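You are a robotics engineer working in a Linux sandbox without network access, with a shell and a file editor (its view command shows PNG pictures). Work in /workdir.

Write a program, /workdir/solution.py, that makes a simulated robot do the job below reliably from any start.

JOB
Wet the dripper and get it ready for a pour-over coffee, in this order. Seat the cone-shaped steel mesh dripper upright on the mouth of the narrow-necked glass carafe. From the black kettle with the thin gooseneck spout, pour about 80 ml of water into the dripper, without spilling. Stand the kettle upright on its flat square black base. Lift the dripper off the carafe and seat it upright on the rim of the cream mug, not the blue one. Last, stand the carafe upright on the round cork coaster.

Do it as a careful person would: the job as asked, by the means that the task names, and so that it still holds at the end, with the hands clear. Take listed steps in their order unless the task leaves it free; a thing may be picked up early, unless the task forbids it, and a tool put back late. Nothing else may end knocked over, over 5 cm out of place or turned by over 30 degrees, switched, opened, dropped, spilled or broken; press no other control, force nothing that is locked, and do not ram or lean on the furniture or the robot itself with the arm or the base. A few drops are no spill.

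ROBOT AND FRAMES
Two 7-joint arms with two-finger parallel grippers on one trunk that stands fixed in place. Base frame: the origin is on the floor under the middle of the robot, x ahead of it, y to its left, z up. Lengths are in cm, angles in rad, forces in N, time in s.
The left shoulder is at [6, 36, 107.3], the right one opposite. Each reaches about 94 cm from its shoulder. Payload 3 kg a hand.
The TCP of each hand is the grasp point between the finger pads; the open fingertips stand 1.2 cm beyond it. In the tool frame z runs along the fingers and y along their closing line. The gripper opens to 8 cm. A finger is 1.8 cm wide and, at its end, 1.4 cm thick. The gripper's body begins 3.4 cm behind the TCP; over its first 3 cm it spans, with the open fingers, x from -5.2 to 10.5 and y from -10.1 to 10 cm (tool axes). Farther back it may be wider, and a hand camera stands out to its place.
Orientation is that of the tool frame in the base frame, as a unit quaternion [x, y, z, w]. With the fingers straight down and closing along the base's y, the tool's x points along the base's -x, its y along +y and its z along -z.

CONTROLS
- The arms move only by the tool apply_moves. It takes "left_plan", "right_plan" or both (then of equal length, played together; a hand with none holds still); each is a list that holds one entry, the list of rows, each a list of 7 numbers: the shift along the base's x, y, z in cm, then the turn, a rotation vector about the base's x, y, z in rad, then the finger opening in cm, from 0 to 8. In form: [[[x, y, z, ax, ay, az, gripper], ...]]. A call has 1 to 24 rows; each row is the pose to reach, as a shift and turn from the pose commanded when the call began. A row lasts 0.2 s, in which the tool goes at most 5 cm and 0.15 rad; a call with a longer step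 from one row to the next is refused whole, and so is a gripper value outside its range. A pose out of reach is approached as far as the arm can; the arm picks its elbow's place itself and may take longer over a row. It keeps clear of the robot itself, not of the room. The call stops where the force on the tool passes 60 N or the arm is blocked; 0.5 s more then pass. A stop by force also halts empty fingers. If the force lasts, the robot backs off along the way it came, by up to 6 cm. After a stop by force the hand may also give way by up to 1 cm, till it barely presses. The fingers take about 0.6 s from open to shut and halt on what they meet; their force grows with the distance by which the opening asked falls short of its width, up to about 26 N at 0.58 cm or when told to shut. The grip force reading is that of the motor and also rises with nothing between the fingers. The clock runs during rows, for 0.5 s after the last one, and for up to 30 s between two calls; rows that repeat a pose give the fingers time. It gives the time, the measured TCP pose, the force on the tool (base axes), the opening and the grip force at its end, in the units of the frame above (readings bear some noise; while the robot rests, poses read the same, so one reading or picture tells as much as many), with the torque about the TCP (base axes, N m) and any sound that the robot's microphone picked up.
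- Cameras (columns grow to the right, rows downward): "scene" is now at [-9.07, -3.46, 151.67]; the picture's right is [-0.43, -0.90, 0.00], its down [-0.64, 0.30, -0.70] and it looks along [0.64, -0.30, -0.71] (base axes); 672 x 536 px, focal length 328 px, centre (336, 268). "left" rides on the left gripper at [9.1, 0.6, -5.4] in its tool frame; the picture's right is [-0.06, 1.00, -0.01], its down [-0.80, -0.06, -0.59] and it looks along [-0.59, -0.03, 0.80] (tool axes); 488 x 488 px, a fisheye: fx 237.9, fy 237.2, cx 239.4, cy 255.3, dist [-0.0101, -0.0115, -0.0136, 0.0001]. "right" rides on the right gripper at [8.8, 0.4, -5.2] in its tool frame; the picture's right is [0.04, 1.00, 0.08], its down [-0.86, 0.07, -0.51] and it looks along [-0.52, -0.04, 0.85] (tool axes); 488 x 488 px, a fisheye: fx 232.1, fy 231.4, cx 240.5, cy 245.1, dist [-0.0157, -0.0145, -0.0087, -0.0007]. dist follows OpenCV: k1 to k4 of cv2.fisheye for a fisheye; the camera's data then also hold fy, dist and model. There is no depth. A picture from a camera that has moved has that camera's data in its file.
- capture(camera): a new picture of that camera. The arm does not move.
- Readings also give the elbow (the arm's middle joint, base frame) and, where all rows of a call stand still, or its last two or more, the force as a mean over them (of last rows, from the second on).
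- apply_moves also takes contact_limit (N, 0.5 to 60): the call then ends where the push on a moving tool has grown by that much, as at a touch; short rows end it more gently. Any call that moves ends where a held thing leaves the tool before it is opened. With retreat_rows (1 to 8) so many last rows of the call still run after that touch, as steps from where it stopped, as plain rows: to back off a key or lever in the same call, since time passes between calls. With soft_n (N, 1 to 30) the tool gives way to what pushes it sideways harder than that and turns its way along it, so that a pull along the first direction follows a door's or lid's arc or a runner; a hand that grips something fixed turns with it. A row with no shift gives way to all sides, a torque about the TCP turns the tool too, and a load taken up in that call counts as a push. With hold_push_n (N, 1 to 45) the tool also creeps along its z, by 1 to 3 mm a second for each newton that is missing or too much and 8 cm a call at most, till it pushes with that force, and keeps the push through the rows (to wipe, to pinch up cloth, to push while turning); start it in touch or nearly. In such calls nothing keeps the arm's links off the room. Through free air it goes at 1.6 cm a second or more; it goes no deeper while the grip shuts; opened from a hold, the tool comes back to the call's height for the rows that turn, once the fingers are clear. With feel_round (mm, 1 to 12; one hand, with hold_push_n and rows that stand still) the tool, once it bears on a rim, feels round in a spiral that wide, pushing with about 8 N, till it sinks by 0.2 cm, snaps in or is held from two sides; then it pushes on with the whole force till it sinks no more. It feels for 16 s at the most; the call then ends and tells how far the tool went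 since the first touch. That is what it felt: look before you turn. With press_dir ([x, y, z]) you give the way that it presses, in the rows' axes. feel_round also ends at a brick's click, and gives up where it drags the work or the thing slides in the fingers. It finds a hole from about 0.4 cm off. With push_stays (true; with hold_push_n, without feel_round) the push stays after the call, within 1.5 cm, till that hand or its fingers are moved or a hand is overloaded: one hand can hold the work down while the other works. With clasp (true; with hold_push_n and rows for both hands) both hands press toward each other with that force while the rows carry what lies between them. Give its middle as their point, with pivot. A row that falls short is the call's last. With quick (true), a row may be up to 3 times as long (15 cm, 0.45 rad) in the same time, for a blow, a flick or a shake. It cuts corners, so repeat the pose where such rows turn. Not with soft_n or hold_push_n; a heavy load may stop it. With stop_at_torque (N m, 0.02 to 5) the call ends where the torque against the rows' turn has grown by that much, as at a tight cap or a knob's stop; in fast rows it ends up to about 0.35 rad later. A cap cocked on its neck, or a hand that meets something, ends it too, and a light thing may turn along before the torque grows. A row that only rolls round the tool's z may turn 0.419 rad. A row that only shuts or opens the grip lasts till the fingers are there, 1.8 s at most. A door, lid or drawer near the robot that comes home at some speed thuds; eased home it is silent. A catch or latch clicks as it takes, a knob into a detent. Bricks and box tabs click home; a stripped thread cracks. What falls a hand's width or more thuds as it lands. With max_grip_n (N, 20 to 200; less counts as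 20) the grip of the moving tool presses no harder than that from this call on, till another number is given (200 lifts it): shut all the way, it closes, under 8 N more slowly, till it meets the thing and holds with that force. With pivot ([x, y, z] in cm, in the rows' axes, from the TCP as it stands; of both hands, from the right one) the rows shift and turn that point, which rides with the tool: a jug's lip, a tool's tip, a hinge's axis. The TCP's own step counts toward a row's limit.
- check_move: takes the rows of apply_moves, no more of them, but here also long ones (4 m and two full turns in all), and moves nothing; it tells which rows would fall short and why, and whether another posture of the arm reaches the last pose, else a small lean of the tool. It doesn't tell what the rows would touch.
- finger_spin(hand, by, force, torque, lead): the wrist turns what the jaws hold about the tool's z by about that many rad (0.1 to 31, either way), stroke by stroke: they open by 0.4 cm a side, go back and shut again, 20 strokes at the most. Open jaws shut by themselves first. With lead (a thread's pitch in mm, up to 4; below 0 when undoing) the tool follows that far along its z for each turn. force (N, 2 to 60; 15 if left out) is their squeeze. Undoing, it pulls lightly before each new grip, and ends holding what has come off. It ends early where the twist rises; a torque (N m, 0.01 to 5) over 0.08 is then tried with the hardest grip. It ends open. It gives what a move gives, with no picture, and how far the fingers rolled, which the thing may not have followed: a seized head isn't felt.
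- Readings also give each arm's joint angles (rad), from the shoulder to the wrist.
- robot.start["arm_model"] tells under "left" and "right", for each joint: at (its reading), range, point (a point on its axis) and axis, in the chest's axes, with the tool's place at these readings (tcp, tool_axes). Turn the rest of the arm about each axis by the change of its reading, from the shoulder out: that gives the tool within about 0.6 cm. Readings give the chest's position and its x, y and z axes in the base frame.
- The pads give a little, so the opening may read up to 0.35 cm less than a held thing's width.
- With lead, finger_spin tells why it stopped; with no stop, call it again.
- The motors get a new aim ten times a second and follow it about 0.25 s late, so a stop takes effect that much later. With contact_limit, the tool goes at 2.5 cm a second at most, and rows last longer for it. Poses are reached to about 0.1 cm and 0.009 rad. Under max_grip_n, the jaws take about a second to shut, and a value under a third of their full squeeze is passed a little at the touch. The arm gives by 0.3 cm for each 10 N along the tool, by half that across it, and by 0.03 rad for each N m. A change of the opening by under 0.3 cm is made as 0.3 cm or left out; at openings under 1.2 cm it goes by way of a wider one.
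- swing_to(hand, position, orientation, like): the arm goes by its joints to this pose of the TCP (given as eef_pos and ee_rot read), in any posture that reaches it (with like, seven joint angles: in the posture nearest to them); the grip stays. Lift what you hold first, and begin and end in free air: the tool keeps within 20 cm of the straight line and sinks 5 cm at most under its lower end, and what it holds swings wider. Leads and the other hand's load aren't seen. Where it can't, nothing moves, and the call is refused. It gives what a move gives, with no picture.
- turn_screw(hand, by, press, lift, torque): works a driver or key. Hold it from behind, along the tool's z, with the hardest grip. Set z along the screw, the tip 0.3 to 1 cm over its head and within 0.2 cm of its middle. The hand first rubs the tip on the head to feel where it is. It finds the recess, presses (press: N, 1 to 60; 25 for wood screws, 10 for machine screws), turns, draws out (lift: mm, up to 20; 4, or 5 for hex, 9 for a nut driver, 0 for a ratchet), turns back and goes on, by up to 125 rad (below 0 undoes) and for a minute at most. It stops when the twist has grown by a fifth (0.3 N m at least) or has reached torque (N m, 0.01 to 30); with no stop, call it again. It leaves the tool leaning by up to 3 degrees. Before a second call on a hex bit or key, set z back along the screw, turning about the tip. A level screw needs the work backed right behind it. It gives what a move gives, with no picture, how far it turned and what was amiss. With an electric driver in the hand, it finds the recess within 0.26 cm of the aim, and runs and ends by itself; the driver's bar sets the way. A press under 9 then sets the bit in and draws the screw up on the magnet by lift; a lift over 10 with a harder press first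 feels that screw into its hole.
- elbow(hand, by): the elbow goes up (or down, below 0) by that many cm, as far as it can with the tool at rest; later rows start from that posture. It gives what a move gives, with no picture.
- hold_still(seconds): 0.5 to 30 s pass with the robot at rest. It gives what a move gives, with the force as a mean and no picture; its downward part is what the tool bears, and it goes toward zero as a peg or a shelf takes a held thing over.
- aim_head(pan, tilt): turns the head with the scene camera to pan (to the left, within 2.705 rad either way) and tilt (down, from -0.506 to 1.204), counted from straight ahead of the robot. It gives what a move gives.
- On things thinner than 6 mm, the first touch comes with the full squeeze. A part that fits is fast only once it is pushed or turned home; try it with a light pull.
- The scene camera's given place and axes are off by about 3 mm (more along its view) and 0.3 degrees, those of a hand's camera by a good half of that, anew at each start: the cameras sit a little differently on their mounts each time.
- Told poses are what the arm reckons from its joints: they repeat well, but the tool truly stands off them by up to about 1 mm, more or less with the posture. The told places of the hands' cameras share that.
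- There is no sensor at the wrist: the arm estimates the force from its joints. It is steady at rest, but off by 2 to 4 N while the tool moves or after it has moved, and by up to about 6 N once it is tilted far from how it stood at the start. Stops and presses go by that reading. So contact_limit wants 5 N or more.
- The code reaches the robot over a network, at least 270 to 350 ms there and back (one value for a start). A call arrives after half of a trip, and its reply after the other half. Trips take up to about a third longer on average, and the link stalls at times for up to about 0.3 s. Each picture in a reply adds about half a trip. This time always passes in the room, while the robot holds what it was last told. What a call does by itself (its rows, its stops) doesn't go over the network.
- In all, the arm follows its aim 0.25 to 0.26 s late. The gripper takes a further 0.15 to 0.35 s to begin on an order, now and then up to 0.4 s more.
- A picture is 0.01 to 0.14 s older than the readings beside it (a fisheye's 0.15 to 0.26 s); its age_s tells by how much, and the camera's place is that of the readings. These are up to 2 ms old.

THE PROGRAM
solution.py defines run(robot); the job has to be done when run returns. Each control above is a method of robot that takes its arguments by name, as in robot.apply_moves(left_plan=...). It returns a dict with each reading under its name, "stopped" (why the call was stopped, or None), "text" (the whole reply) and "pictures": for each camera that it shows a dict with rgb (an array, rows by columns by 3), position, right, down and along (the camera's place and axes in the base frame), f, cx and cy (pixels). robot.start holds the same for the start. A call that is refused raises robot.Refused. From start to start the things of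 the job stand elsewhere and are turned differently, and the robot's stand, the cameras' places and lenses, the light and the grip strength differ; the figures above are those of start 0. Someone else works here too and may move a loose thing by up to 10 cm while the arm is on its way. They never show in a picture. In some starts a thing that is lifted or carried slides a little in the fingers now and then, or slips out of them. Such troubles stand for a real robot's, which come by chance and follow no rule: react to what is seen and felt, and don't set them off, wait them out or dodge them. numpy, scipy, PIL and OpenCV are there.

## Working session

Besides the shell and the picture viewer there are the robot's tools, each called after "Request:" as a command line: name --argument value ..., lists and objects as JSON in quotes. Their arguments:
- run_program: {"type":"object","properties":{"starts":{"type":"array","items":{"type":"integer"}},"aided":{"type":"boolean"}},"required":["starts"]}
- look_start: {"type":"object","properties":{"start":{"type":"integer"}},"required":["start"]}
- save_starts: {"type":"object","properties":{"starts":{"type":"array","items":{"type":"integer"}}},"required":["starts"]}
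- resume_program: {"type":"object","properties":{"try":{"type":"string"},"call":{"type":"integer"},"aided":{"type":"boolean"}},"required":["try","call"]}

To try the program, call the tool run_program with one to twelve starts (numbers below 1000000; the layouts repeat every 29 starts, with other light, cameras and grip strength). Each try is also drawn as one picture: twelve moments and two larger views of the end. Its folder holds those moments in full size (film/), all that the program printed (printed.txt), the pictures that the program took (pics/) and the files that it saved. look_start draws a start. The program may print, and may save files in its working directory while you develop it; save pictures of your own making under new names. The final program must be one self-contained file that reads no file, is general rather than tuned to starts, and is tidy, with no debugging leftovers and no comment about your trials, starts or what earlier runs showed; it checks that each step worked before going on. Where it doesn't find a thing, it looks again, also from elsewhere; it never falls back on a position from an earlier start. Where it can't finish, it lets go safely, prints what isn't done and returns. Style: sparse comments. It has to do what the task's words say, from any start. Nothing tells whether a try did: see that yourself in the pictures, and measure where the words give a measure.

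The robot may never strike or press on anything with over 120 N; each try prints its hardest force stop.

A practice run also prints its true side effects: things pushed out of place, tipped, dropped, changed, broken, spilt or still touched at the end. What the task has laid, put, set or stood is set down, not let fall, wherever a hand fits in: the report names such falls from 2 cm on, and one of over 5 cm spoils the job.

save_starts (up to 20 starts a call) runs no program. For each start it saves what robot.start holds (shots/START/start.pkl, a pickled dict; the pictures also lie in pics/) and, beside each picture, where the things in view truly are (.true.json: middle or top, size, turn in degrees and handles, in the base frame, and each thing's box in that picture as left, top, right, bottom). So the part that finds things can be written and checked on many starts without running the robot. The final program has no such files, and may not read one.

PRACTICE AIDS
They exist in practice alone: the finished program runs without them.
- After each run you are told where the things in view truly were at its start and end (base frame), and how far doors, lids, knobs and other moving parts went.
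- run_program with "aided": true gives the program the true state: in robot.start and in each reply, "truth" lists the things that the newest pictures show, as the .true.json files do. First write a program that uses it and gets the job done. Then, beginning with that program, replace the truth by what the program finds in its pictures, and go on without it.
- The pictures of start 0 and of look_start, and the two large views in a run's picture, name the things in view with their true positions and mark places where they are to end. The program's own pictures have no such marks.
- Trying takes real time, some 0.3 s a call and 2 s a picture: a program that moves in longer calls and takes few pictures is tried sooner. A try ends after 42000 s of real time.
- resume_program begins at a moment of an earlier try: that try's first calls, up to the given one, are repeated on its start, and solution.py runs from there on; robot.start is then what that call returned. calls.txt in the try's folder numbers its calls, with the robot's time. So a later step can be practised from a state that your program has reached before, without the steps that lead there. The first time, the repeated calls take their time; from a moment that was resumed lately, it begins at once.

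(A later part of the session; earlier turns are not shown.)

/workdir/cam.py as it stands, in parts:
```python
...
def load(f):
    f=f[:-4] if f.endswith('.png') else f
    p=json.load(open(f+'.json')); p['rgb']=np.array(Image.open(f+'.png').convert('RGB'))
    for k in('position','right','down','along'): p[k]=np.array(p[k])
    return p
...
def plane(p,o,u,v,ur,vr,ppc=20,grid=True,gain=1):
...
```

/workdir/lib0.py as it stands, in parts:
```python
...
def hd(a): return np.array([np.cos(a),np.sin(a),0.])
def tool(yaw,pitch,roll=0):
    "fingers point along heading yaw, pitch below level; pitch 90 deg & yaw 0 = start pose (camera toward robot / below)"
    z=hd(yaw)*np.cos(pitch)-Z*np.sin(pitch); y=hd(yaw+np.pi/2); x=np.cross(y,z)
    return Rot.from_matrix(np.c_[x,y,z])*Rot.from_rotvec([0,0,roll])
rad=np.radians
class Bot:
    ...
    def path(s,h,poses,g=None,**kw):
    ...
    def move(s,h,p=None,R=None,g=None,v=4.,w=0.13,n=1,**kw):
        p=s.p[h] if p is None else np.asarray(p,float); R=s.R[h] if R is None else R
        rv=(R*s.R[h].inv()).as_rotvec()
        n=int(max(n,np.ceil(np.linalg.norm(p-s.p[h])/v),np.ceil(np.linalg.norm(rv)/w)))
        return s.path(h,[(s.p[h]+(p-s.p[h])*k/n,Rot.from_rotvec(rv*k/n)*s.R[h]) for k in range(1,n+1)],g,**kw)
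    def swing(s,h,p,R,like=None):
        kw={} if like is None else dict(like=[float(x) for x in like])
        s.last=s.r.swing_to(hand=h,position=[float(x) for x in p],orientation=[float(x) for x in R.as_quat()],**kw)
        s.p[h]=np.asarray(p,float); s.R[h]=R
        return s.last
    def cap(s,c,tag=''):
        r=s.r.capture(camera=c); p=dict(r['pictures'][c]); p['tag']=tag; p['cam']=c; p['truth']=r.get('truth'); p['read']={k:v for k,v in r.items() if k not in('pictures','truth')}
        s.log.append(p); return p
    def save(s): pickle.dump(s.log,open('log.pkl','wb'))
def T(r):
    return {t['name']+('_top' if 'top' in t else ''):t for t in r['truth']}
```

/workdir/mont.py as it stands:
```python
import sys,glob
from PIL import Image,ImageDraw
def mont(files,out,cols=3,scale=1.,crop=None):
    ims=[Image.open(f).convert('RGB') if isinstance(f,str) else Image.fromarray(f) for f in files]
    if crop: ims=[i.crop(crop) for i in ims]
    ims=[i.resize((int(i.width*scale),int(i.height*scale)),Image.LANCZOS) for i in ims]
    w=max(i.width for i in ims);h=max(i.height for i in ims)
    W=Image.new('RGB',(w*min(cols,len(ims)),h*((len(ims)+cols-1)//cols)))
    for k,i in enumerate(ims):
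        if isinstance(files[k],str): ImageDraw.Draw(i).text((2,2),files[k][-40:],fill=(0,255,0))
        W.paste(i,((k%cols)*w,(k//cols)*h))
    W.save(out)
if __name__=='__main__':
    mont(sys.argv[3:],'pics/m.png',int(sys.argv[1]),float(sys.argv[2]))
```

View /workdir/pics/m.png

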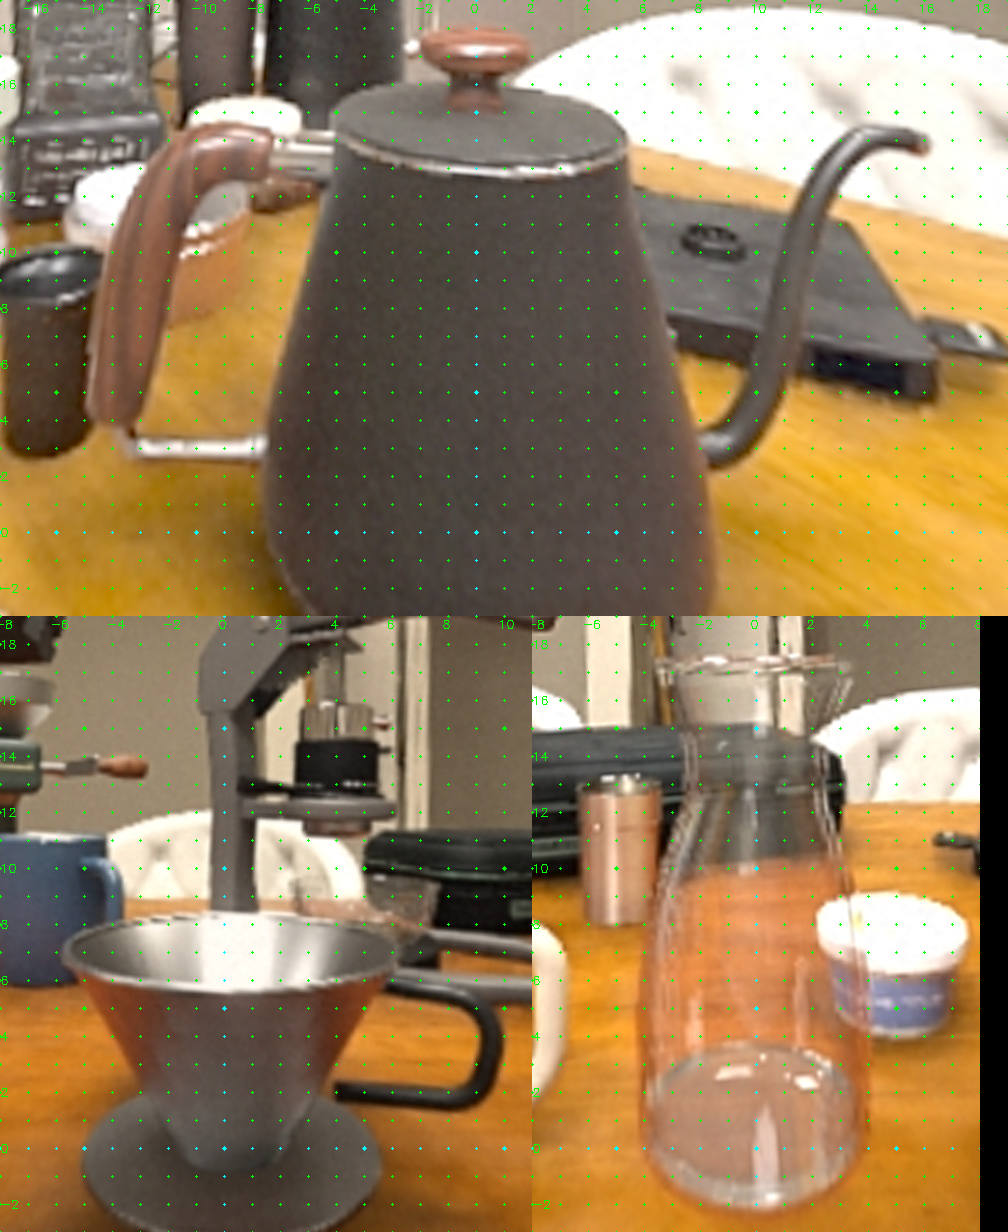

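```bash
cd /workdir; cat > body.py <<'E'
def st(b,tag):
    r=b.r.hold_still(seconds=0.5); t=T(r).get('gooseneck kettle',{})
    print(tag,r['t'],'F',r['right_wrist_force'],'M',r['right_torque'],'w',r['right_gripper_width'],r['right_grip_force'],t.get('centre'),t.get('tilt'),t.get('yaw'),t.get('foot_top_z'))
    return r
def run(robot):
    b=Bot(robot); t=T(robot.start)
    k=t['gooseneck kettle']; s=k['size'][0]/30.7; ky=rad(k['yaw'])+np.pi; z0=k['foot_top_z'][0]
    o=np.array(k['centre'])-1.4*s*hd(ky); o[2]=z0
    n=int(round(k['centre'][0]*10))
    u,v,pitch={649:(-8.3,13.3,90),679:(-11.3,11.5,55),609:(-8.3,13.3,60)}[n]
    P=o+s*(u*hd(ky)+v*Z); R=tool(ky,rad(pitch)); a=R.apply(Z)
    b.move('right',P-8*a+5*Z,R,5); b.cap('right')
    b.move('right',P-5*a)
    b.move('right',P,v=1); st(b,'at')
    b.move('right',g=0,n=5); b.cap('right'); print(st(b,'shut')['text'])
    for h in (0.5,1,2,4):
        b.move('right',P+h*Z,v=.5); b.cap('right'); st(b,'up%g'%h)
    b.r.hold_still(seconds=5);  b.cap('right'); st(b,'held'); b.cap('scene')
    b.move('right',P,v=.5); st(b,'down')
    b.move('right',g=5,n=4); st(b,'open')
E
cat lib0.py body.py > solution.py
```

```text
(no output)
```

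Request:
run_program --starts '[0,1,2]' --aided true

```text
start 0: the program ran to its end; ended at 41 s after 28 calls; force stops 0; side effects: none; picture: runs/004_start0/film.png
truly, at the start (base frame, cm): mesh coffee dripper middle [47.4, 3.0, 81.1], turned -109.0 degrees; carafe mouth top [57.2, -35.2, 95.0], turned -82.0 degrees; gooseneck kettle middle [64.9, -61.0, 84.8], turned -139.0 degrees; kettle base top [87.9, -62.9, 80.0], turned -88.0 degrees; cream mug rim top [53.7, -21.4, 87.2], turned 1.0 degrees; glass carafe middle [57.2, -35.2, 86.2], turned -82.0 degrees; coaster top [43.2, -25.3, 78.1], turned -94.0 degrees; press lever middle [72.6, -9.2, 102.8], turned to -0.0 degrees (shut 0.0, open 110.0); press piston middle [75.7, -2.4, 95.1], slid to -0.0 (shut -0.1, open 8.9); brew cylinder middle [75.6, -2.8, 93.7], turned -114.0 degrees; filter basket middle [74.7, -0.3, 89.4], turned 117.0 degrees; coaster middle [43.2, -25.3, 77.8], turned -94.0 degrees; coffee tamper middle [50.0, -53.5, 80.1], turned -88.0 degrees; mug middle [54.4, -23.2, 82.3], turned -69.0 degrees; tamping mat middle [48.4, -52.0, 77.6], turned -98.0 degrees; long spoon middle [48.4, -46.1, 78.1], turned -48.0 degrees
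truly, at the end (base frame, cm): mesh coffee dripper middle [47.4, 3.0, 81.1], turned -109.0 degrees; carafe mouth top [57.2, -35.2, 95.0], turned -82.0 degrees; gooseneck kettle middle [64.8, -61.1, 84.8], turned -139.0 degrees; kettle base top [87.9, -62.9, 80.0], turned -88.0 degrees; cream mug rim top [53.7, -21.4, 87.2], turned 1.0 degrees; glass carafe middle [57.2, -35.2, 86.2], turned -82.0 degrees; coaster top [43.2, -25.3, 78.1], turned -94.0 degrees; kettle lid middle [63.7, -62.1, 93.4], turned -139.0 degrees; plastic beaker middle [54.4, -76.9, 80.9], turned -55.0 degrees; coffee leveller middle [47.2, -58.2, 79.6], turned -88.0 degrees; used tissue middle [43.4, -68.3, 78.3], its own corners [[50.3, -68.5, 77.8], [43.1, -63.3, 78.3], [36.6, -67.8, 77.5], [43.5, -72.9, 78.8]], 70% lying open; coffee tamper middle [50.0, -53.5, 80.1], turned -88.0 degrees; white cup lid middle [63.0, -85.0, 83.1], turned -77.0 degrees; espresso glass middle [42.9, -76.2, 80.3], turned -88.0 degrees; tin lid middle [64.4, -84.7, 81.9], turned -77.0 degrees; long spoon middle [48.4, -46.1, 78.1], turned -48.0 degrees
truly, parts that move: press lever turns from 0 (shut) to 110 (open) degrees: -0 at the start, -0 to -0 on the way, -0 at the end; press piston slides from -1 (shut) to 89 (open) mm: -0 at the start, -0 to -0 on the way, -0 at the end
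at 7.8 F [-1.3, 0.8, -1.3] M [-0.41, 0.08, -0.01] w 5.0 0.1 [64.9, -61.0, 84.8] 0 -139.0 [77.4, 92.2]
shut 12.2 F [-1.3, 1.1, -1.4] M [-0.38, 0.11, 0.0] w 2.13 26.2 [64.9, -61.0, 84.8] 0 -139.0 [77.4, 92.2]
t: 12.2
left_eef_pos: [48.41, -3.56, 119.28]
left_ee_rot: [-0.001, 1.0, 0.0, 0.0]
left_wrist_force: [0.0, -0.4, 0.2]
left_mean force: [0.08, -0.41, 0.23]
left_torque: [0.02, 0.0, 0.04]
left_gripper_width: 7.99
left_grip_force: 0.0
left_joint angles: [0.668, 0.054, 0.084, 1.689, -0.005, 1.4, 0.754]
left_elbow: [13.28, 29.3, 138.41]
right_eef_pos: [57.56, -67.34, 90.72]
right_ee_rot: [-0.349, 0.937, 0.0, 0.0]
right_wrist_force: [-1.3, 1.1, -1.4]
right_mean force: [-1.54, 1.06, -1.32]
right_torque: [-0.38, 0.11, 0.0]
right_gripper_width: 2.13
right_grip_force: 26.2
right_joint angles: [-0.101, 0.415, -0.464, 2.005, 0.26, 0.777, -1.433]
right_elbow: [25.01, -41.71, 133.2]
chest position: [-0.02, 0.03, 107.3]
chest axes: [[1.0, 0.0, 0.0], [0.0, 1.0, 0.0], [0.0, 0.0, 1.0]]
head pan, tilt: [-0.44, 0.789]
up0.5 15.2 F [0.7, 3.3, -5.9] M [-0.45, 0.35, -0.05] w 2.13 26.0 [64.8, -61.0, 84.9] 1 -139.0 [77.3, 92.5]
up1 18.3 F [0.6, 2.6, -5.7] M [-0.42, 0.03, -0.14] w 2.13 26.3 [64.7, -61.2, 85.1] 3 -139.0 [77.0, 93.2]
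up2 21.6 F [-2.7, 1.0, -5.5] M [-0.24, -0.15, -0.45] w 2.13 26.0 [64.3, -61.5, 85.4] 7 -139.0 [76.3, 94.5]
up4 25.1 F [-2.1, 2.4, -8.4] M [-0.35, -0.23, -0.4] w 2.13 26.3 [63.5, -62.2, 86.0] 15 -139.0 [75.0, 97.1]
held 32.9 F [-2.2, 2.3, -8.2] M [-0.33, -0.23, -0.39] w 2.13 26.7 [63.5, -62.2, 86.0] 15 -139.0 [75.0, 97.1]
down 37.4 F [-2.4, 0.6, 0.1] M [-0.34, 0.14, -0.19] w 2.11 26.9 [64.8, -61.1, 84.8] 0 -139.0 [77.4, 92.2]
open 41.0 F [-0.1, 0.5, -0.1] M [-0.16, 0.11, -0.14] w 5.02 0.1 [64.8, -61.1, 84.8] 0 -139.0 [77.4, 92.2]

start 1: the program ran to its end; ended at 40 s after 28 calls; force stops 0; side effects: none; picture: runs/004_start1/film.png
truly, at the start (base frame, cm): mesh coffee dripper middle [48.8, 8.6, 78.0], turned 88.0 degrees; carafe mouth top [59.8, -27.5, 91.2], turned -95.0 degrees; gooseneck kettle middle [67.9, -53.0, 81.5], turned -138.0 degrees; kettle base top [90.3, -52.9, 76.9], turned -85.0 degrees; cream mug rim top [56.4, -14.6, 83.8], turned -16.0 degrees; glass carafe middle [59.8, -27.5, 82.9], turned -95.0 degrees; coaster top [46.3, -17.9, 75.0], turned -102.0 degrees; press lever middle [73.8, -1.0, 98.7], turned to -0.0 degrees (shut 0.0, open 110.0); press piston middle [77.0, 5.4, 91.3], slid to -0.0 (shut -0.1, open 8.5); brew cylinder middle [76.8, 5.0, 90.0], turned -117.0 degrees; mug middle [56.5, -16.5, 79.1], turned -86.0 degrees; kettle lid middle [66.9, -53.9, 89.7], turned -138.0 degrees; filter basket middle [76.1, 7.5, 85.9], turned 115.0 degrees; coffee leveller middle [51.2, -50.1, 76.6], turned -85.0 degrees; coffee tamper middle [53.6, -45.0, 76.9], turned -85.0 degrees; coaster middle [46.3, -17.9, 74.7], turned -102.0 degrees
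truly, at the end (base frame, cm): mesh coffee dripper middle [48.8, 8.6, 78.0], turned 88.0 degrees; carafe mouth top [59.8, -27.5, 91.2], turned -95.0 degrees; gooseneck kettle middle [67.9, -52.9, 81.5], turned -138.0 degrees; kettle base top [90.3, -52.9, 76.9], turned -85.0 degrees; cream mug rim top [56.4, -14.6, 83.8], turned -16.0 degrees; glass carafe middle [59.8, -27.5, 82.9], turned -95.0 degrees; coaster top [46.3, -17.9, 75.0], turned -102.0 degrees; plastic beaker middle [64.1, -65.4, 77.6], turned -98.0 degrees; kettle lid middle [66.9, -53.9, 89.7], turned -138.0 degrees; used tissue middle [48.0, -59.8, 75.3], its own corners [[54.6, -59.8, 74.8], [47.5, -55.1, 75.3], [41.4, -59.7, 74.5], [48.3, -64.3, 75.7]], 70% lying open; espresso glass middle [47.9, -67.4, 77.2], turned -85.0 degrees; coffee leveller middle [51.2, -50.1, 76.6], turned -85.0 degrees; white cup lid middle [68.3, -74.0, 79.8], turned -84.0 degrees; tin lid middle [69.7, -73.9, 78.7], turned -84.0 degrees; jar lid middle [59.2, -79.7, 86.0], turned -97.0 degrees; coffee tin middle [69.7, -73.9, 76.7], turned -84.0 degrees
truly, parts that move: press lever turns from 0 (shut) to 110 (open) degrees: -0 at the start, -0 to -0 on the way, -0 at the end; press piston slides from -1 (shut) to 85 (open) mm: -0 at the start, -0 to -0 on the way, -0 at the end
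at 7.7 F [-1.0, -0.5, 0.7] M [0.05, 0.13, 0.0] w 4.99 0.0 [67.9, -53.0, 81.5] 0 -138.0 [74.4, 88.5]
shut 12.0 F [-0.5, -2.0, 0.1] M [0.49, 0.32, 0.11] w 2.38 64.0 [67.9, -53.0, 81.5] 0 -138.0 [74.4, 88.5]
t: 12.0
left_eef_pos: [48.49, -1.4, 113.85]
left_ee_rot: [0.0, 1.0, 0.0, 0.0]
left_wrist_force: [-0.9, -0.7, 0.5]
left_mean force: [-0.92, -0.77, 0.49]
left_torque: [0.04, -0.18, -0.03]
left_gripper_width: 7.99
left_grip_force: 0.1
left_joint angles: [0.6, 0.016, 0.122, 1.873, -0.002, 1.251, 0.723]
left_elbow: [12.61, 30.31, 138.81]
right_eef_pos: [58.86, -61.18, 85.4]
right_ee_rot: [-0.34, 0.891, 0.11, 0.281]
right_wrist_force: [-0.5, -2.0, 0.1]
right_mean force: [-0.68, -1.74, -0.14]
right_torque: [0.49, 0.32, 0.11]
right_gripper_width: 2.38
right_grip_force: 64.0
right_joint angles: [0.028, 0.524, -0.613, 2.096, 1.3, 0.908, -2.239]
right_elbow: [27.82, -40.11, 131.31]
chest position: [-0.02, -0.0, 107.31]
chest axes: [[1.0, 0.0, 0.0], [0.0, 1.0, 0.0], [0.0, 0.0, 1.0]]
head pan, tilt: [-0.063, 0.716]
up0.5 15.0 F [0.8, -1.1, -6.8] M [0.24, 0.15, 0.0] w 2.38 64.0 [68.0, -52.9, 81.6] 1 -138.0 [74.3, 88.9]
up1 17.9 F [-0.9, 0.4, -4.8] M [-0.02, 0.14, -0.04] w 2.38 63.7 [67.9, -53.0, 81.7] 3 -138.0 [74.0, 89.5]
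up2 21.1 F [-2.2, -0.5, -5.3] M [0.21, -0.12, -0.15] w 2.38 64.3 [67.7, -53.1, 82.0] 6 -138.0 [73.5, 90.5]
up4 24.6 F [-1.7, -1.8, -4.4] M [0.11, 0.14, -0.08] w 2.38 63.9 [67.2, -53.6, 82.5] 13 -138.0 [72.3, 92.7]
held 32.4 F [-1.7, -1.6, -4.1] M [0.15, 0.14, -0.1] w 2.38 63.6 [67.2, -53.6, 82.5] 13 -138.0 [72.3, 92.7]
down 36.7 F [-0.3, -1.7, 1.7] M [0.19, 0.16, -0.01] w 2.38 63.8 [67.9, -52.9, 81.5] 0 -138.0 [74.4, 88.5]
open 40.0 F [-1.3, -1.1, 0.3] M [0.08, 0.11, -0.05] w 4.99 0.0 [67.9, -52.9, 81.5] 0 -138.0 [74.4, 88.5]

start 2: the program ran to its end; ended at 40 s after 28 calls; force stops 0; side effects: the hand isn't clear of kettle; picture: runs/004_start2/film.png
truly, at the start (base frame, cm): mesh coffee dripper middle [36.4, 18.1, 76.2], turned -117.0 degrees; carafe mouth top [51.7, -27.1, 89.3], turned -91.0 degrees; gooseneck kettle middle [60.9, -52.0, 79.7], turned -140.0 degrees; kettle base top [83.0, -51.6, 75.2], turned -85.0 degrees; cream mug rim top [51.8, -12.9, 82.0], turned -8.0 degrees; glass carafe middle [51.7, -27.1, 81.1], turned -91.0 degrees; coaster top [38.1, -7.9, 73.3], turned -25.0 degrees; press lever middle [65.6, -3.1, 96.7], turned to -0.0 degrees (shut 0.0, open 110.0); kettle lid middle [59.9, -52.9, 87.8], turned -140.0 degrees; press piston middle [68.4, 3.5, 89.4], slid to -0.0 (shut -0.1, open 8.4); brew cylinder middle [68.3, 3.1, 88.1], turned -113.0 degrees; filter basket middle [67.4, 5.5, 84.1], turned 119.0 degrees; lever espresso press middle [66.7, -0.7, 86.1], turned -113.0 degrees; coffee leveller middle [44.4, -49.0, 74.9], turned -85.0 degrees; coffee tamper middle [46.8, -43.9, 75.0], turned -85.0 degrees; mug middle [52.2, -14.7, 77.4], turned -78.0 degrees
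truly, at the end (base frame, cm): mesh coffee dripper middle [36.4, 18.1, 76.2], turned -117.0 degrees; carafe mouth top [51.7, -27.1, 89.3], turned -91.0 degrees; gooseneck kettle middle [60.7, -52.0, 79.7], turned -139.0 degrees; kettle base top [83.0, -51.6, 75.2], turned -85.0 degrees; cream mug rim top [51.8, -12.9, 82.0], turned -8.0 degrees; glass carafe middle [51.7, -27.1, 81.1], turned -91.0 degrees; coaster top [38.1, -7.9, 73.3], turned -25.0 degrees; kettle lid middle [59.6, -52.9, 87.8], turned -139.0 degrees; plastic beaker middle [55.4, -64.4, 76.1], turned -85.0 degrees; coffee leveller middle [44.4, -49.0, 74.9], turned -85.0 degrees; used tissue middle [41.2, -58.6, 73.5], its own corners [[47.8, -58.6, 73.1], [40.7, -53.9, 73.6], [34.7, -58.4, 72.8], [41.5, -63.0, 74.0]], 70% lying open; white cup lid middle [61.0, -72.5, 78.1], turned -87.0 degrees; jar lid middle [48.2, -75.0, 84.2], turned -71.0 degrees; espresso glass middle [41.1, -66.1, 75.7], turned -85.0 degrees; tin lid middle [62.4, -72.5, 77.0], turned -87.0 degrees; coffee tamper middle [46.8, -43.9, 75.0], turned -85.0 degrees
truly, parts that move: press lever turns from 0 (shut) to 110 (open) degrees: -0 at the start, -0 to -0 on the way, -0 at the end; press piston slides from -1 (shut) to 84 (open) mm: -0 at the start, -0 to -0 on the way, -0 at the end
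at 7.2 F [-1.0, -1.7, 0.1] M [0.01, 0.06, 0.25] w 5.0 0.1 [60.9, -52.0, 79.7] 0 -140.0 [72.7, 86.7]
shut 11.5 F [-1.2, -1.1, 1.1] M [0.04, 0.41, 0.17] w 2.02 53.4 [60.9, -52.0, 79.7] 0 -140.0 [72.7, 86.7]
t: 11.5
left_eef_pos: [48.46, 2.19, 107.61]
left_ee_rot: [0.0, 1.0, 0.0, 0.0]
left_wrist_force: [0.6, 0.6, -0.4]
left_mean force: [0.54, 0.61, -0.35]
left_torque: [0.06, -0.12, -0.15]
left_gripper_width: 7.99
left_grip_force: 0.0
left_joint angles: [0.604, -0.017, 0.068, 2.075, 0.002, 1.084, 0.672]
left_elbow: [11.99, 31.19, 138.98]
right_eef_pos: [53.86, -57.91, 85.29]
right_ee_rot: [-0.329, 0.908, 0.09, 0.243]
right_wrist_force: [-1.2, -1.1, 1.1]
right_mean force: [-1.01, -1.03, 0.7]
right_torque: [0.04, 0.41, 0.17]
right_gripper_width: 2.02
right_grip_force: 53.4
right_joint angles: [-0.147, 0.325, -0.351, 2.316, 1.164, 0.649, -2.169]
right_elbow: [22.81, -41.29, 134.81]
chest position: [0.0, 0.01, 107.3]
chest axes: [[1.0, 0.0, 0.0], [0.0, 1.0, 0.0], [0.0, 0.0, 1.0]]
head pan, tilt: [-0.398, 0.904]
up0.5 14.2 F [0.3, -0.1, -8.1] M [-0.16, 0.3, 0.19] w 2.02 53.1 [60.8, -52.0, 79.8] 1 -140.0 [72.6, 87.0]
up1 17.1 F [0.8, -0.3, -7.3] M [-0.25, 0.39, 0.19] w 2.02 52.5 [60.7, -52.3, 80.0] 3 -140.0 [72.2, 87.7]
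up2 20.1 F [0.8, 0.3, -6.9] M [-0.26, 0.48, 0.06] w 2.02 53.1 [60.2, -52.7, 80.4] 8 -140.0 [71.3, 89.5]
up4 23.6 F [-1.0, -1.0, -10.6] M [-0.06, 0.26, 0.1] w 2.02 53.3 [59.2, -53.5, 81.0] 18 -140.0 [69.9, 92.2]
held 31.1 F [-0.9, -0.8, -10.5] M [-0.04, 0.22, 0.09] w 2.02 52.8 [59.2, -53.5, 81.0] 18 -140.0 [69.9, 92.2]
down 35.4 F [-2.2, -0.5, -4.0] M [0.27, 0.2, 0.16] w 2.02 52.9 [60.7, -52.0, 79.8] 1 -139.0 [72.6, 86.9]
open 39.8 F [-0.9, -0.2, 0.3] M [-0.16, -0.05, 0.0] w 5.0 0.1 [60.7, -52.0, 79.7] 0 -139.0 [72.7, 86.7]
```

```bash
cd /workdir; cat > body.py <<'E'
def st(b,tag,F0=None):
    p=b.cap('right'); r=b.last; t=T(p).get('gooseneck kettle',{})
    F=np.r_[r['right_wrist_force'],r['right_torque']]; d=F-(0 if F0 is None else F0)
    print(tag,r['t'],'F',d[:3].round(1),'My',round(d[3:]@b.R['right'].apply([0,1,0]),2),'w',r['right_gripper_width'],r['right_grip_force'],t.get('centre'),t.get('tilt'))
    return F,t
def run(robot):
    b=Bot(robot); k=T(robot.start)['gooseneck kettle']
    first=True
    for u,v,pitch in [(-12.3,8.8,25),(-11.6,10.5,15),(-9.8,12.8,15),(-8.7,13.3,30)]:
        s=k['size'][0]/30.7; ky=rad(k['yaw'])+np.pi; z0=k['foot_top_z'][0]
        o=np.array(k['centre'])-1.4*s*hd(ky); o[2]=z0
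        P=o+s*(u*hd(ky)+v*Z); R=tool(ky,rad(pitch),np.pi); a=R.apply(Z)
        if first:
            r=b.swing('right',P-6*a+15*Z,R,[-.3,.5,-.6,2.1,1.5,.9,.5]); first=False; print(r['right_joint angles'])
        b.move('right',P-6*a,R,4.5)
        print('==',u,v,pitch,b.last['right_joint angles'])
        b.move('right',P,v=.5,contact_limit=6); st(b,'at')
        b.move('right',g=0,n=5); F0,_=st(b,'shut')
        P=b.p['right']
        for h in (1,3):
            b.move('right',P+h*Z,v=.5); st(b,'up%g'%h,F0)
        b.cap('scene')
        b.move('right',P,v=.5)
        b.move('right',g=4.5,n=4); b.move('right',P-6*a);_,k=st(b,'open')
E
cat lib0.py body.py > solution.py
```

```text
(no output)
```

Request:
run_program --starts '[0]' --aided true

```text
start 0: the program ran to its end; ended at 80 s after 57 calls; force stops 0; side effects: mallow jar was pushed out of place; marshmallow was pushed out of place; picture: runs/005_start0/film.png
truly, at the start (base frame, cm): mesh coffee dripper middle [47.4, 3.0, 81.1], turned -109.0 degrees; carafe mouth top [57.2, -35.2, 95.0], turned -82.0 degrees; gooseneck kettle middle [64.9, -61.0, 84.8], turned -139.0 degrees; kettle base top [87.9, -62.9, 80.0], turned -88.0 degrees; cream mug rim top [53.7, -21.4, 87.2], turned 1.0 degrees; glass carafe middle [57.2, -35.2, 86.2], turned -82.0 degrees; coaster top [43.2, -25.3, 78.1], turned -94.0 degrees; press lever middle [72.6, -9.2, 102.8], turned to -0.0 degrees (shut 0.0, open 110.0); press piston middle [75.7, -2.4, 95.1], slid to -0.0 (shut -0.1, open 8.9); brew cylinder middle [75.6, -2.8, 93.7], turned -114.0 degrees; filter basket middle [74.7, -0.3, 89.4], turned 117.0 degrees; coaster middle [43.2, -25.3, 77.8], turned -94.0 degrees; coffee tamper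 middle [50.0, -53.5, 80.1], turned -88.0 degrees; mug middle [54.4, -23.2, 82.3], turned -69.0 degrees; tamping mat middle [48.4, -52.0, 77.6], turned -98.0 degrees; long spoon middle [48.4, -46.1, 78.1], turned -48.0 degrees
truly, at the end (base frame, cm): mesh coffee dripper middle [47.4, 3.0, 81.1], turned -109.0 degrees; carafe mouth top [57.2, -35.2, 95.0], turned -82.0 degrees; gooseneck kettle middle [64.3, -61.6, 84.8], turned -139.0 degrees; kettle base top [87.9, -62.9, 80.0], turned -88.0 degrees; cream mug rim top [53.7, -21.4, 87.2], turned 1.0 degrees; glass carafe middle [57.2, -35.2, 86.2], turned -82.0 degrees; coaster top [43.2, -25.3, 78.1], turned -94.0 degrees; kettle lid middle [63.2, -62.5, 93.4], turned -139.0 degrees; plastic beaker middle [54.4, -76.9, 80.9], turned -55.0 degrees; jar lid middle [55.0, -88.2, 90.2], turned -101.0 degrees; espresso glass middle [42.9, -76.2, 80.3], turned -88.0 degrees; used tissue middle [43.4, -68.3, 78.3], its own corners [[50.3, -68.5, 77.8], [43.1, -63.3, 78.3], [36.6, -67.8, 77.5], [43.5, -72.9, 78.8]], 70% lying open; white cup lid middle [63.0, -85.0, 83.1], turned -77.0 degrees; coffee leveller middle [47.2, -58.2, 79.6], turned -88.0 degrees; tin lid middle [64.4, -84.7, 81.9], turned -77.0 degrees; marshmallow jar middle [55.1, -91.5, 85.7], turned -101.0 degrees
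truly, parts that move: press lever turns from 0 (shut) to 110 (open) degrees: -0 at the start, -0 to -0 on the way, -0 at the end; press piston slides from -1 (shut) to 89 (open) mm: -0 at the start, -0 to -0 on the way, -0 at the end
[-0.843, 0.276, -0.175, 1.986, 1.176, 1.44, 0.873]
== -12.3 8.8 25 [-0.843, 0.527, -0.154, 1.979, 1.264, 1.328, 0.592]
STOP stopped in row 3 (right hand): the force on the tool changed by as much as was asked; the commanded pose now lies on the row's line, as far along as the tool got
at 6.0 F [ 1.4  1.7 -2. ] My -0.24 w 4.51 0.1 [64.9, -61.0, 84.8] 0
shut 9.0 F [ 2.2  0.6 -2. ] My -0.25 w 0.0 20.1 [64.9, -61.0, 84.8] 0
up1 10.8 F [-0.4  0.6  0.9] My 0.1 w 0.0 20.6 [64.9, -61.0, 84.8] 0
up3 13.1 F [-1.4  0.5 -0.8] My 0.34 w 0.0 20.6 [64.9, -61.0, 84.8] 0
open 19.7 F [ 1.   2.1 -0.9] My -0.09 w 4.51 0.1 [64.9, -61.0, 84.8] 0
== -11.6 10.5 15 [-0.913, 0.599, -0.122, 1.943, 1.335, 1.492, 0.576]
at 24.7 F [ 0.9  2.6 -1.7] My 0.1 w 4.51 0.0 [64.9, -61.0, 84.8] 0
shut 27.6 F [ 0.8  2.3 -1.9] My 0.09 w 2.54 26.0 [64.9, -61.0, 84.8] 0
up1 29.4 F [ 0.3 -0.6 -4.7] My -0.05 w 2.54 25.6 [64.8, -61.0, 85.1] 3
up3 31.6 F [ 0.5  0.2 -3.6] My -0.29 w 2.54 25.6 [64.5, -61.3, 85.6] 9
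open 38.4 F [ 1.5  0.8 -2.4] My 0.05 w 4.46 0.0 [64.8, -61.1, 84.8] 0
== -9.8 12.8 15 [-0.897, 0.55, -0.11, 1.962, 1.346, 1.487, 0.625]
at 43.3 F [-0.7  2.1 -1.5] My -0.02 w 4.46 0.0 [64.8, -61.1, 84.8] 0
shut 46.2 F [-1.   2.6 -1.2] My -0.02 w 2.32 26.3 [64.8, -61.1, 84.8] 0
up1 48.0 F [ 3.8  0.4 -8.2] My -0.21 w 2.32 26.0 [64.6, -61.3, 85.1] 3
up3 50.2 F [ 2.4  0.7 -8.5] My -0.07 w 2.32 25.9 [63.9, -61.8, 85.7] 10
open 58.2 F [ 0.4  2.9 -2.3] My 0.01 w 4.54 0.1 [64.6, -61.3, 84.8] 0
== -8.7 13.3 30 [-0.775, 0.414, -0.145, 2.012, 1.216, 1.265, 0.766]
at 64.3 F [ 1.2  1.6 -1.3] My -0.15 w 4.54 0.0 [64.6, -61.3, 84.8] 0
shut 67.3 F [ 1.3  0.6 -1.4] My -0.12 w 2.16 26.1 [64.6, -61.3, 84.8] 0
up1 69.1 F [-0.5  2.7 -7.5] My -0.16 w 2.16 26.2 [64.4, -61.5, 85.1] 3
up3 71.4 F [-0.1  3.2 -8.4] My 0.03 w 2.16 26.1 [63.6, -62.2, 85.8] 11
open 79.1 F [ 2.  -0.1 -2.7] My -0.03 w 4.46 0.0 [64.3, -61.6, 84.8] 0
```

View /workdir/runs/005_start0/film.png

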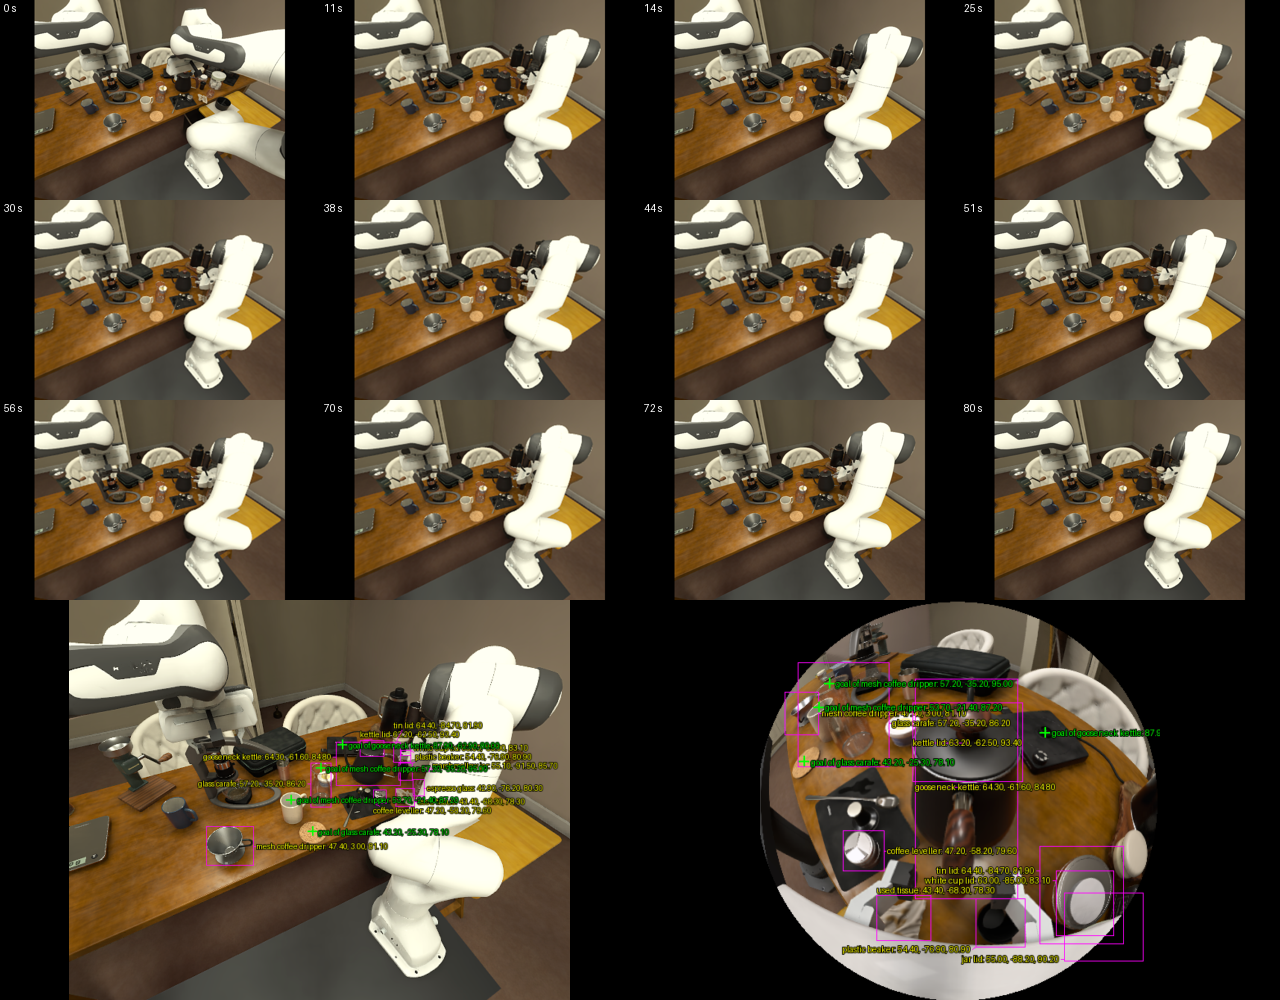

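```bash
cd /workdir; ls runs/005_start0/pics/*.png | xargs -n1 basename | tr '\n' ' '; python3 -c "
from PIL import Image; import glob
print([(f,Image.open(f).size) for f in sorted(glob.glob('runs/005_start0/film/*'))][:2])"
```

```text
000_left.png 000_right.png 000_scene.png 005_right.png 007_right.png 009_right.png 012_right.png 013_scene.png 018_right.png 022_right.png 024_right.png 026_right.png 029_right.png 030_scene.png 035_right.png 038_right.png 041_right.png 043_right.png 046_right.png 047_scene.png 052_right.png 056_right.png 058_right.png 060_right.png 063_right.png 064_scene.png 069_right.png [('runs/005_start0/film/00_0s.png', (640, 400)), ('runs/005_start0/film/01_11s.png', (640, 400))]
```

```bash
cd /workdir; cat > body.py <<'E'
def st(b,tag,F0=None):
    p=b.cap('right'); r=b.last; t=T(p).get('gooseneck kettle',{})
    F=np.r_[r['right_wrist_force'],r['right_torque']]; d=F-(0 if F0 is None else F0)
    print(tag,r['t'],'F',d[:3].round(1),'My',round(d[3:]@b.R['right'].apply([0,1,0]),2),'w',r['right_gripper_width'],r['right_grip_force'],t.get('centre'),t.get('tilt'))
    return F,t
def run(robot):
    b=Bot(robot); k=T(robot.start)['gooseneck kettle']
    b.move('right',[35,-25,112],tool(0,rad(90)),0)
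    b.move('left',[35,-3,116],tool(rad(-90),rad(10)))
    b.cap('left')
    b.move('right',[35,-22,112],tool(rad(-90),rad(90)),0)
    b.cap('left'); print(b.last['text'])
    b.move('left',[35,20,116],tool(rad(-45),rad(60)))
    s=k['size'][0]/30.7; ky=rad(k['yaw'])+np.pi; z0=k['foot_top_z'][0]
    o=np.array(k['centre'])-1.4*s*hd(ky); o[2]=z0
    R=tool(ky,rad(90))
    for u,vs in [(-8.6,[14.8,14,13.3,12.6,12,11.6,11.3]),(-6.7,[14.5,13.4,12.6,12.2])]:
        b.move('right',o+s*(u*hd(ky)+20*Z),R,5)
        for v in vs:
            r=b.move('right',o+s*(u*hd(ky)+v*Z),v=.5,contact_limit=8)
            r=b.move('right',g=0,n=5); print(u,v,round(r['right_eef_pos'][2]-z0,2),r['right_gripper_width'],r['right_wrist_force'])
            b.move('right',g=5,n=4)
    b.move('right',o+s*(u*hd(ky)+22*Z),R,5)
    b.save()
E
cat lib0.py body.py > solution.py
```

```text
(no output)
```

Request:
run_program --starts '[0]' --aided true

```text
start 0: the program ran to its end; ended at 92 s after 42 calls; force stops 0; side effects: none; picture: runs/006_start0/film.png
truly, at the start (base frame, cm): mesh coffee dripper middle [47.4, 3.0, 81.1], turned -109.0 degrees; carafe mouth top [57.2, -35.2, 95.0], turned -82.0 degrees; gooseneck kettle middle [64.9, -61.0, 84.8], turned -139.0 degrees; kettle base top [87.9, -62.9, 80.0], turned -88.0 degrees; cream mug rim top [53.7, -21.4, 87.2], turned 1.0 degrees; glass carafe middle [57.2, -35.2, 86.2], turned -82.0 degrees; coaster top [43.2, -25.3, 78.1], turned -94.0 degrees; press lever middle [72.6, -9.2, 102.8], turned to -0.0 degrees (shut 0.0, open 110.0); press piston middle [75.7, -2.4, 95.1], slid to -0.0 (shut -0.1, open 8.9); brew cylinder middle [75.6, -2.8, 93.7], turned -114.0 degrees; filter basket middle [74.7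, -0.3, 89.4], turned 117.0 degrees; coaster middle [43.2, -25.3, 77.8], turned -94.0 degrees; coffee tamper middle [50.0, -53.5, 80.1], turned -88.0 degrees; mug middle [54.4, -23.2, 82.3], turned -69.0 degrees; tamping mat middle [48.4, -52.0, 77.6], turned -98.0 degrees; long spoon middle [48.4, -46.1, 78.1], turned -48.0 degrees
truly, at the end (base frame, cm): mesh coffee dripper middle [47.4, 3.0, 81.1], turned -109.0 degrees; carafe mouth top [57.2, -35.2, 95.0], turned -82.0 degrees; gooseneck kettle middle [64.8, -61.1, 84.8], turned -139.0 degrees; kettle base top [87.9, -62.9, 80.0], turned -88.0 degrees; cream mug rim top [53.7, -21.4, 87.2], turned 1.0 degrees; glass carafe middle [57.2, -35.2, 86.2], turned -82.0 degrees; coaster top [43.2, -25.3, 78.1], turned -94.0 degrees; kettle lid middle [63.7, -62.0, 93.4], turned -139.0 degrees; plastic beaker middle [54.4, -76.9, 80.9], turned -55.0 degrees; coffee leveller middle [47.2, -58.2, 79.6], turned -88.0 degrees; white cup lid middle [63.0, -85.0, 83.1], turned -77.0 degrees; coffee tamper middle [50.0, -53.5, 80.1], turned -88.0 degrees; tin lid middle [64.4, -84.7, 81.9], turned -77.0 degrees; used tissue middle [43.4, -68.3, 78.3], its own corners [[50.3, -68.5, 77.8], [43.1, -63.3, 78.3], [36.6, -67.8, 77.5], [43.5, -72.9, 78.8]], 70% lying open; jar lid middle [51.9, -90.4, 89.5], turned -95.0 degrees; espresso glass middle [42.9, -76.2, 80.3], turned -88.0 degrees
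truly, parts that move: press lever turns from 0 (shut) to 110 (open) degrees: -0 at the start, -0 to -0 on the way, -0 at the end; press piston slides from -1 (shut) to 89 (open) mm: -0 at the start, -0 to -0 on the way, -0 at the end
t: 10.1
left_eef_pos: [34.94, -2.98, 116.03]
left_ee_rot: [0.541, 0.542, -0.455, 0.455]
left_wrist_force: [3.0, -2.4, 0.5]
left_torque: [0.15, -0.19, 0.02]
left_gripper_width: 7.99
left_grip_force: 0.1
left_joint angles: [2.115, -1.22, -1.082, 2.751, 0.71, -0.195, -1.674]
left_elbow: [26.89, 56.5, 121.8]
right_eef_pos: [35.0, -21.93, 112.0]
right_ee_rot: [0.708, 0.706, -0.001, 0.0]
right_wrist_force: [-0.8, 0.9, 0.8]
right_torque: [-0.22, -0.17, -0.27]
right_gripper_width: 0.0
right_grip_force: 18.5
right_joint angles: [-0.248, -0.902, 0.548, 2.597, 0.428, 1.388, 1.604]
right_elbow: [-12.79, -26.79, 132.4]
right joints allow a turn about the tool's z of: [1.047, -6.283]
chest position: [-0.03, 0.03, 107.3]
chest axes: [[1.0, 0.0, 0.0001], [0.0, 1.0, 0.0], [-0.0001, 0.0, 1.0]]
head pan, tilt: [-0.44, 0.789]
-8.6 14.8 14.82 2.16 [-1.4, 1.6, 1.3]
-8.6 14 14.03 2.16 [-1.0, 1.3, -0.8]
-8.6 13.3 13.3 2.16 [-1.1, -0.1, 1.6]
-8.6 12.6 12.61 1.97 [-0.3, 1.7, -1.2]
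-8.6 12 11.91 0.0 [-2.1, 2.8, -2.1]
-8.6 11.6 11.57 0.0 [0.1, 3.5, -0.2]
-8.6 11.3 11.36 0.0 [1.1, 2.2, -0.2]
-6.7 14.5 14.52 1.54 [-0.1, 2.5, -1.0]
-6.7 13.4 13.39 1.54 [-2.0, 0.3, -0.7]
STOP stopped in row 2 (right hand): the force on the tool changed by as much as was asked; the commanded pose now lies on the row's line, as far along as the tool got
-6.7 12.6 13.36 1.54 [-1.7, 1.0, 2.2]
STOP stopped in row 3 (right hand): the force on the tool changed by as much as was asked; the commanded pose now lies on the row's line, as far along as the tool got
-6.7 12.2 13.32 1.54 [-2.6, 1.1, -0.2]
```

```bash
cd /workdir; python3 - <<'E'
from cam import *
from mont import mont
L=pickle.load(open('runs/006_start0/log.pkl','rb'))
a=plane(L[0],[35,-25,112],[-1,0,0],Z,(-12,12),(-3,15),28)
b=plane(L[1],[35,-21.93,112],[-1,0,0],Z,(-12,12),(-3,15),28)
mont([a,b],'pics/m.png',2)
print(L[0]['position'])
E
```

```text
[ 35.4    3.94 108.13]
```

View /workdir/pics/m.png

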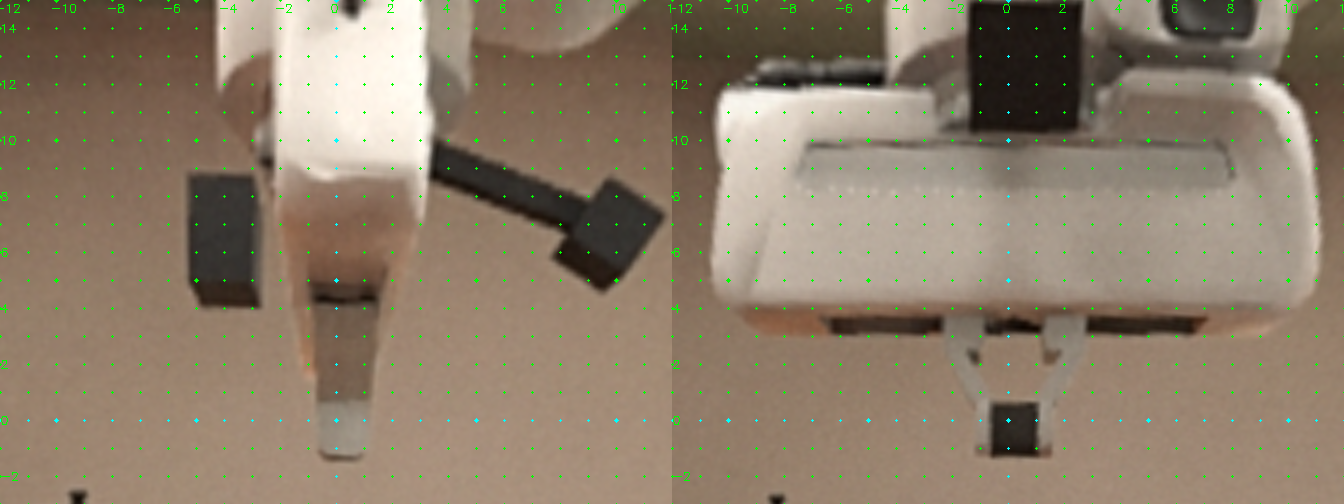

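```bash
cd /workdir; cat > body.py <<'E'
def st(b,tag,F0=None,cam='right'):
    p=b.cap(cam,tag); r=b.last; t=T(p).get('gooseneck kettle',{})
    F=np.r_[r['right_wrist_force'],r['right_torque']]; d=F-(0 if F0 is None else F0)
    R=Rot.from_quat(r['right_ee_rot'])
    print(tag,r['t'],'F',d[:3].round(1),'My',round(d[3:]@b.R['right'].apply([0,1,0]),2),'w',r['right_gripper_width'],R.inv().apply(np.array(t.get('centre',[0,0,0]))-r['right_eef_pos']).round(2),t.get('tilt'),t.get('yaw'))
    return F,t
def about(b,h,c,rv,shift=(0,0,0),n=None,**kw):
    n=n or int(np.ceil(np.linalg.norm(rv)/0.03))
    return b.path(h,[(c+Rot.from_rotvec(rv*k/n).apply(b.p[h]-c)+np.array(shift)*k/n,Rot.from_rotvec(rv*k/n)*b.R[h]) for k in range(1,n+1)],**kw)
def run(robot):
    b=Bot(robot); t=T(robot.start); k=t['gooseneck kettle']; c=np.array(t['carafe mouth_top']['top'])
    s=k['size'][0]/30.7; ky=rad(k['yaw'])+np.pi; z0=k['foot_top_z'][0]
    o=np.array(k['centre'])-1.4*s*hd(ky); o[2]=z0
    R=tool(ky,rad(78)); a=R.apply(Z); P=o+s*(-7.9*hd(ky)+13.45*Z)-1.7*Z; Y=hd(ky+np.pi/2)
    b.move('right',P-7*a,R,5)
    b.move('right',P,v=.5,contact_limit=8); st(b,'at')
    b.move('right',g=0,n=5); F0,_=st(b,'shut')
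    for i in range(5):
        about(b,'right',b.p['right']+Z,-Y*rad(4),(0,0,.7)); st(b,'up%d'%i,F0)
    b.move('right',b.p['right']+6*Z,v=.5); _,k=st(b,'air',F0)
    print(k)
    b.move('right',b.p['right']+10*Z,v=1); _,k=st(b,'air',F0)
    b.move('left',[42,-12,108],tool(rad(-70),rad(45)))
    b.cap('left'); b.cap('scene')
    b.save()
E
cat lib0.py body.py > solution.py
```

```text
(no output)
```

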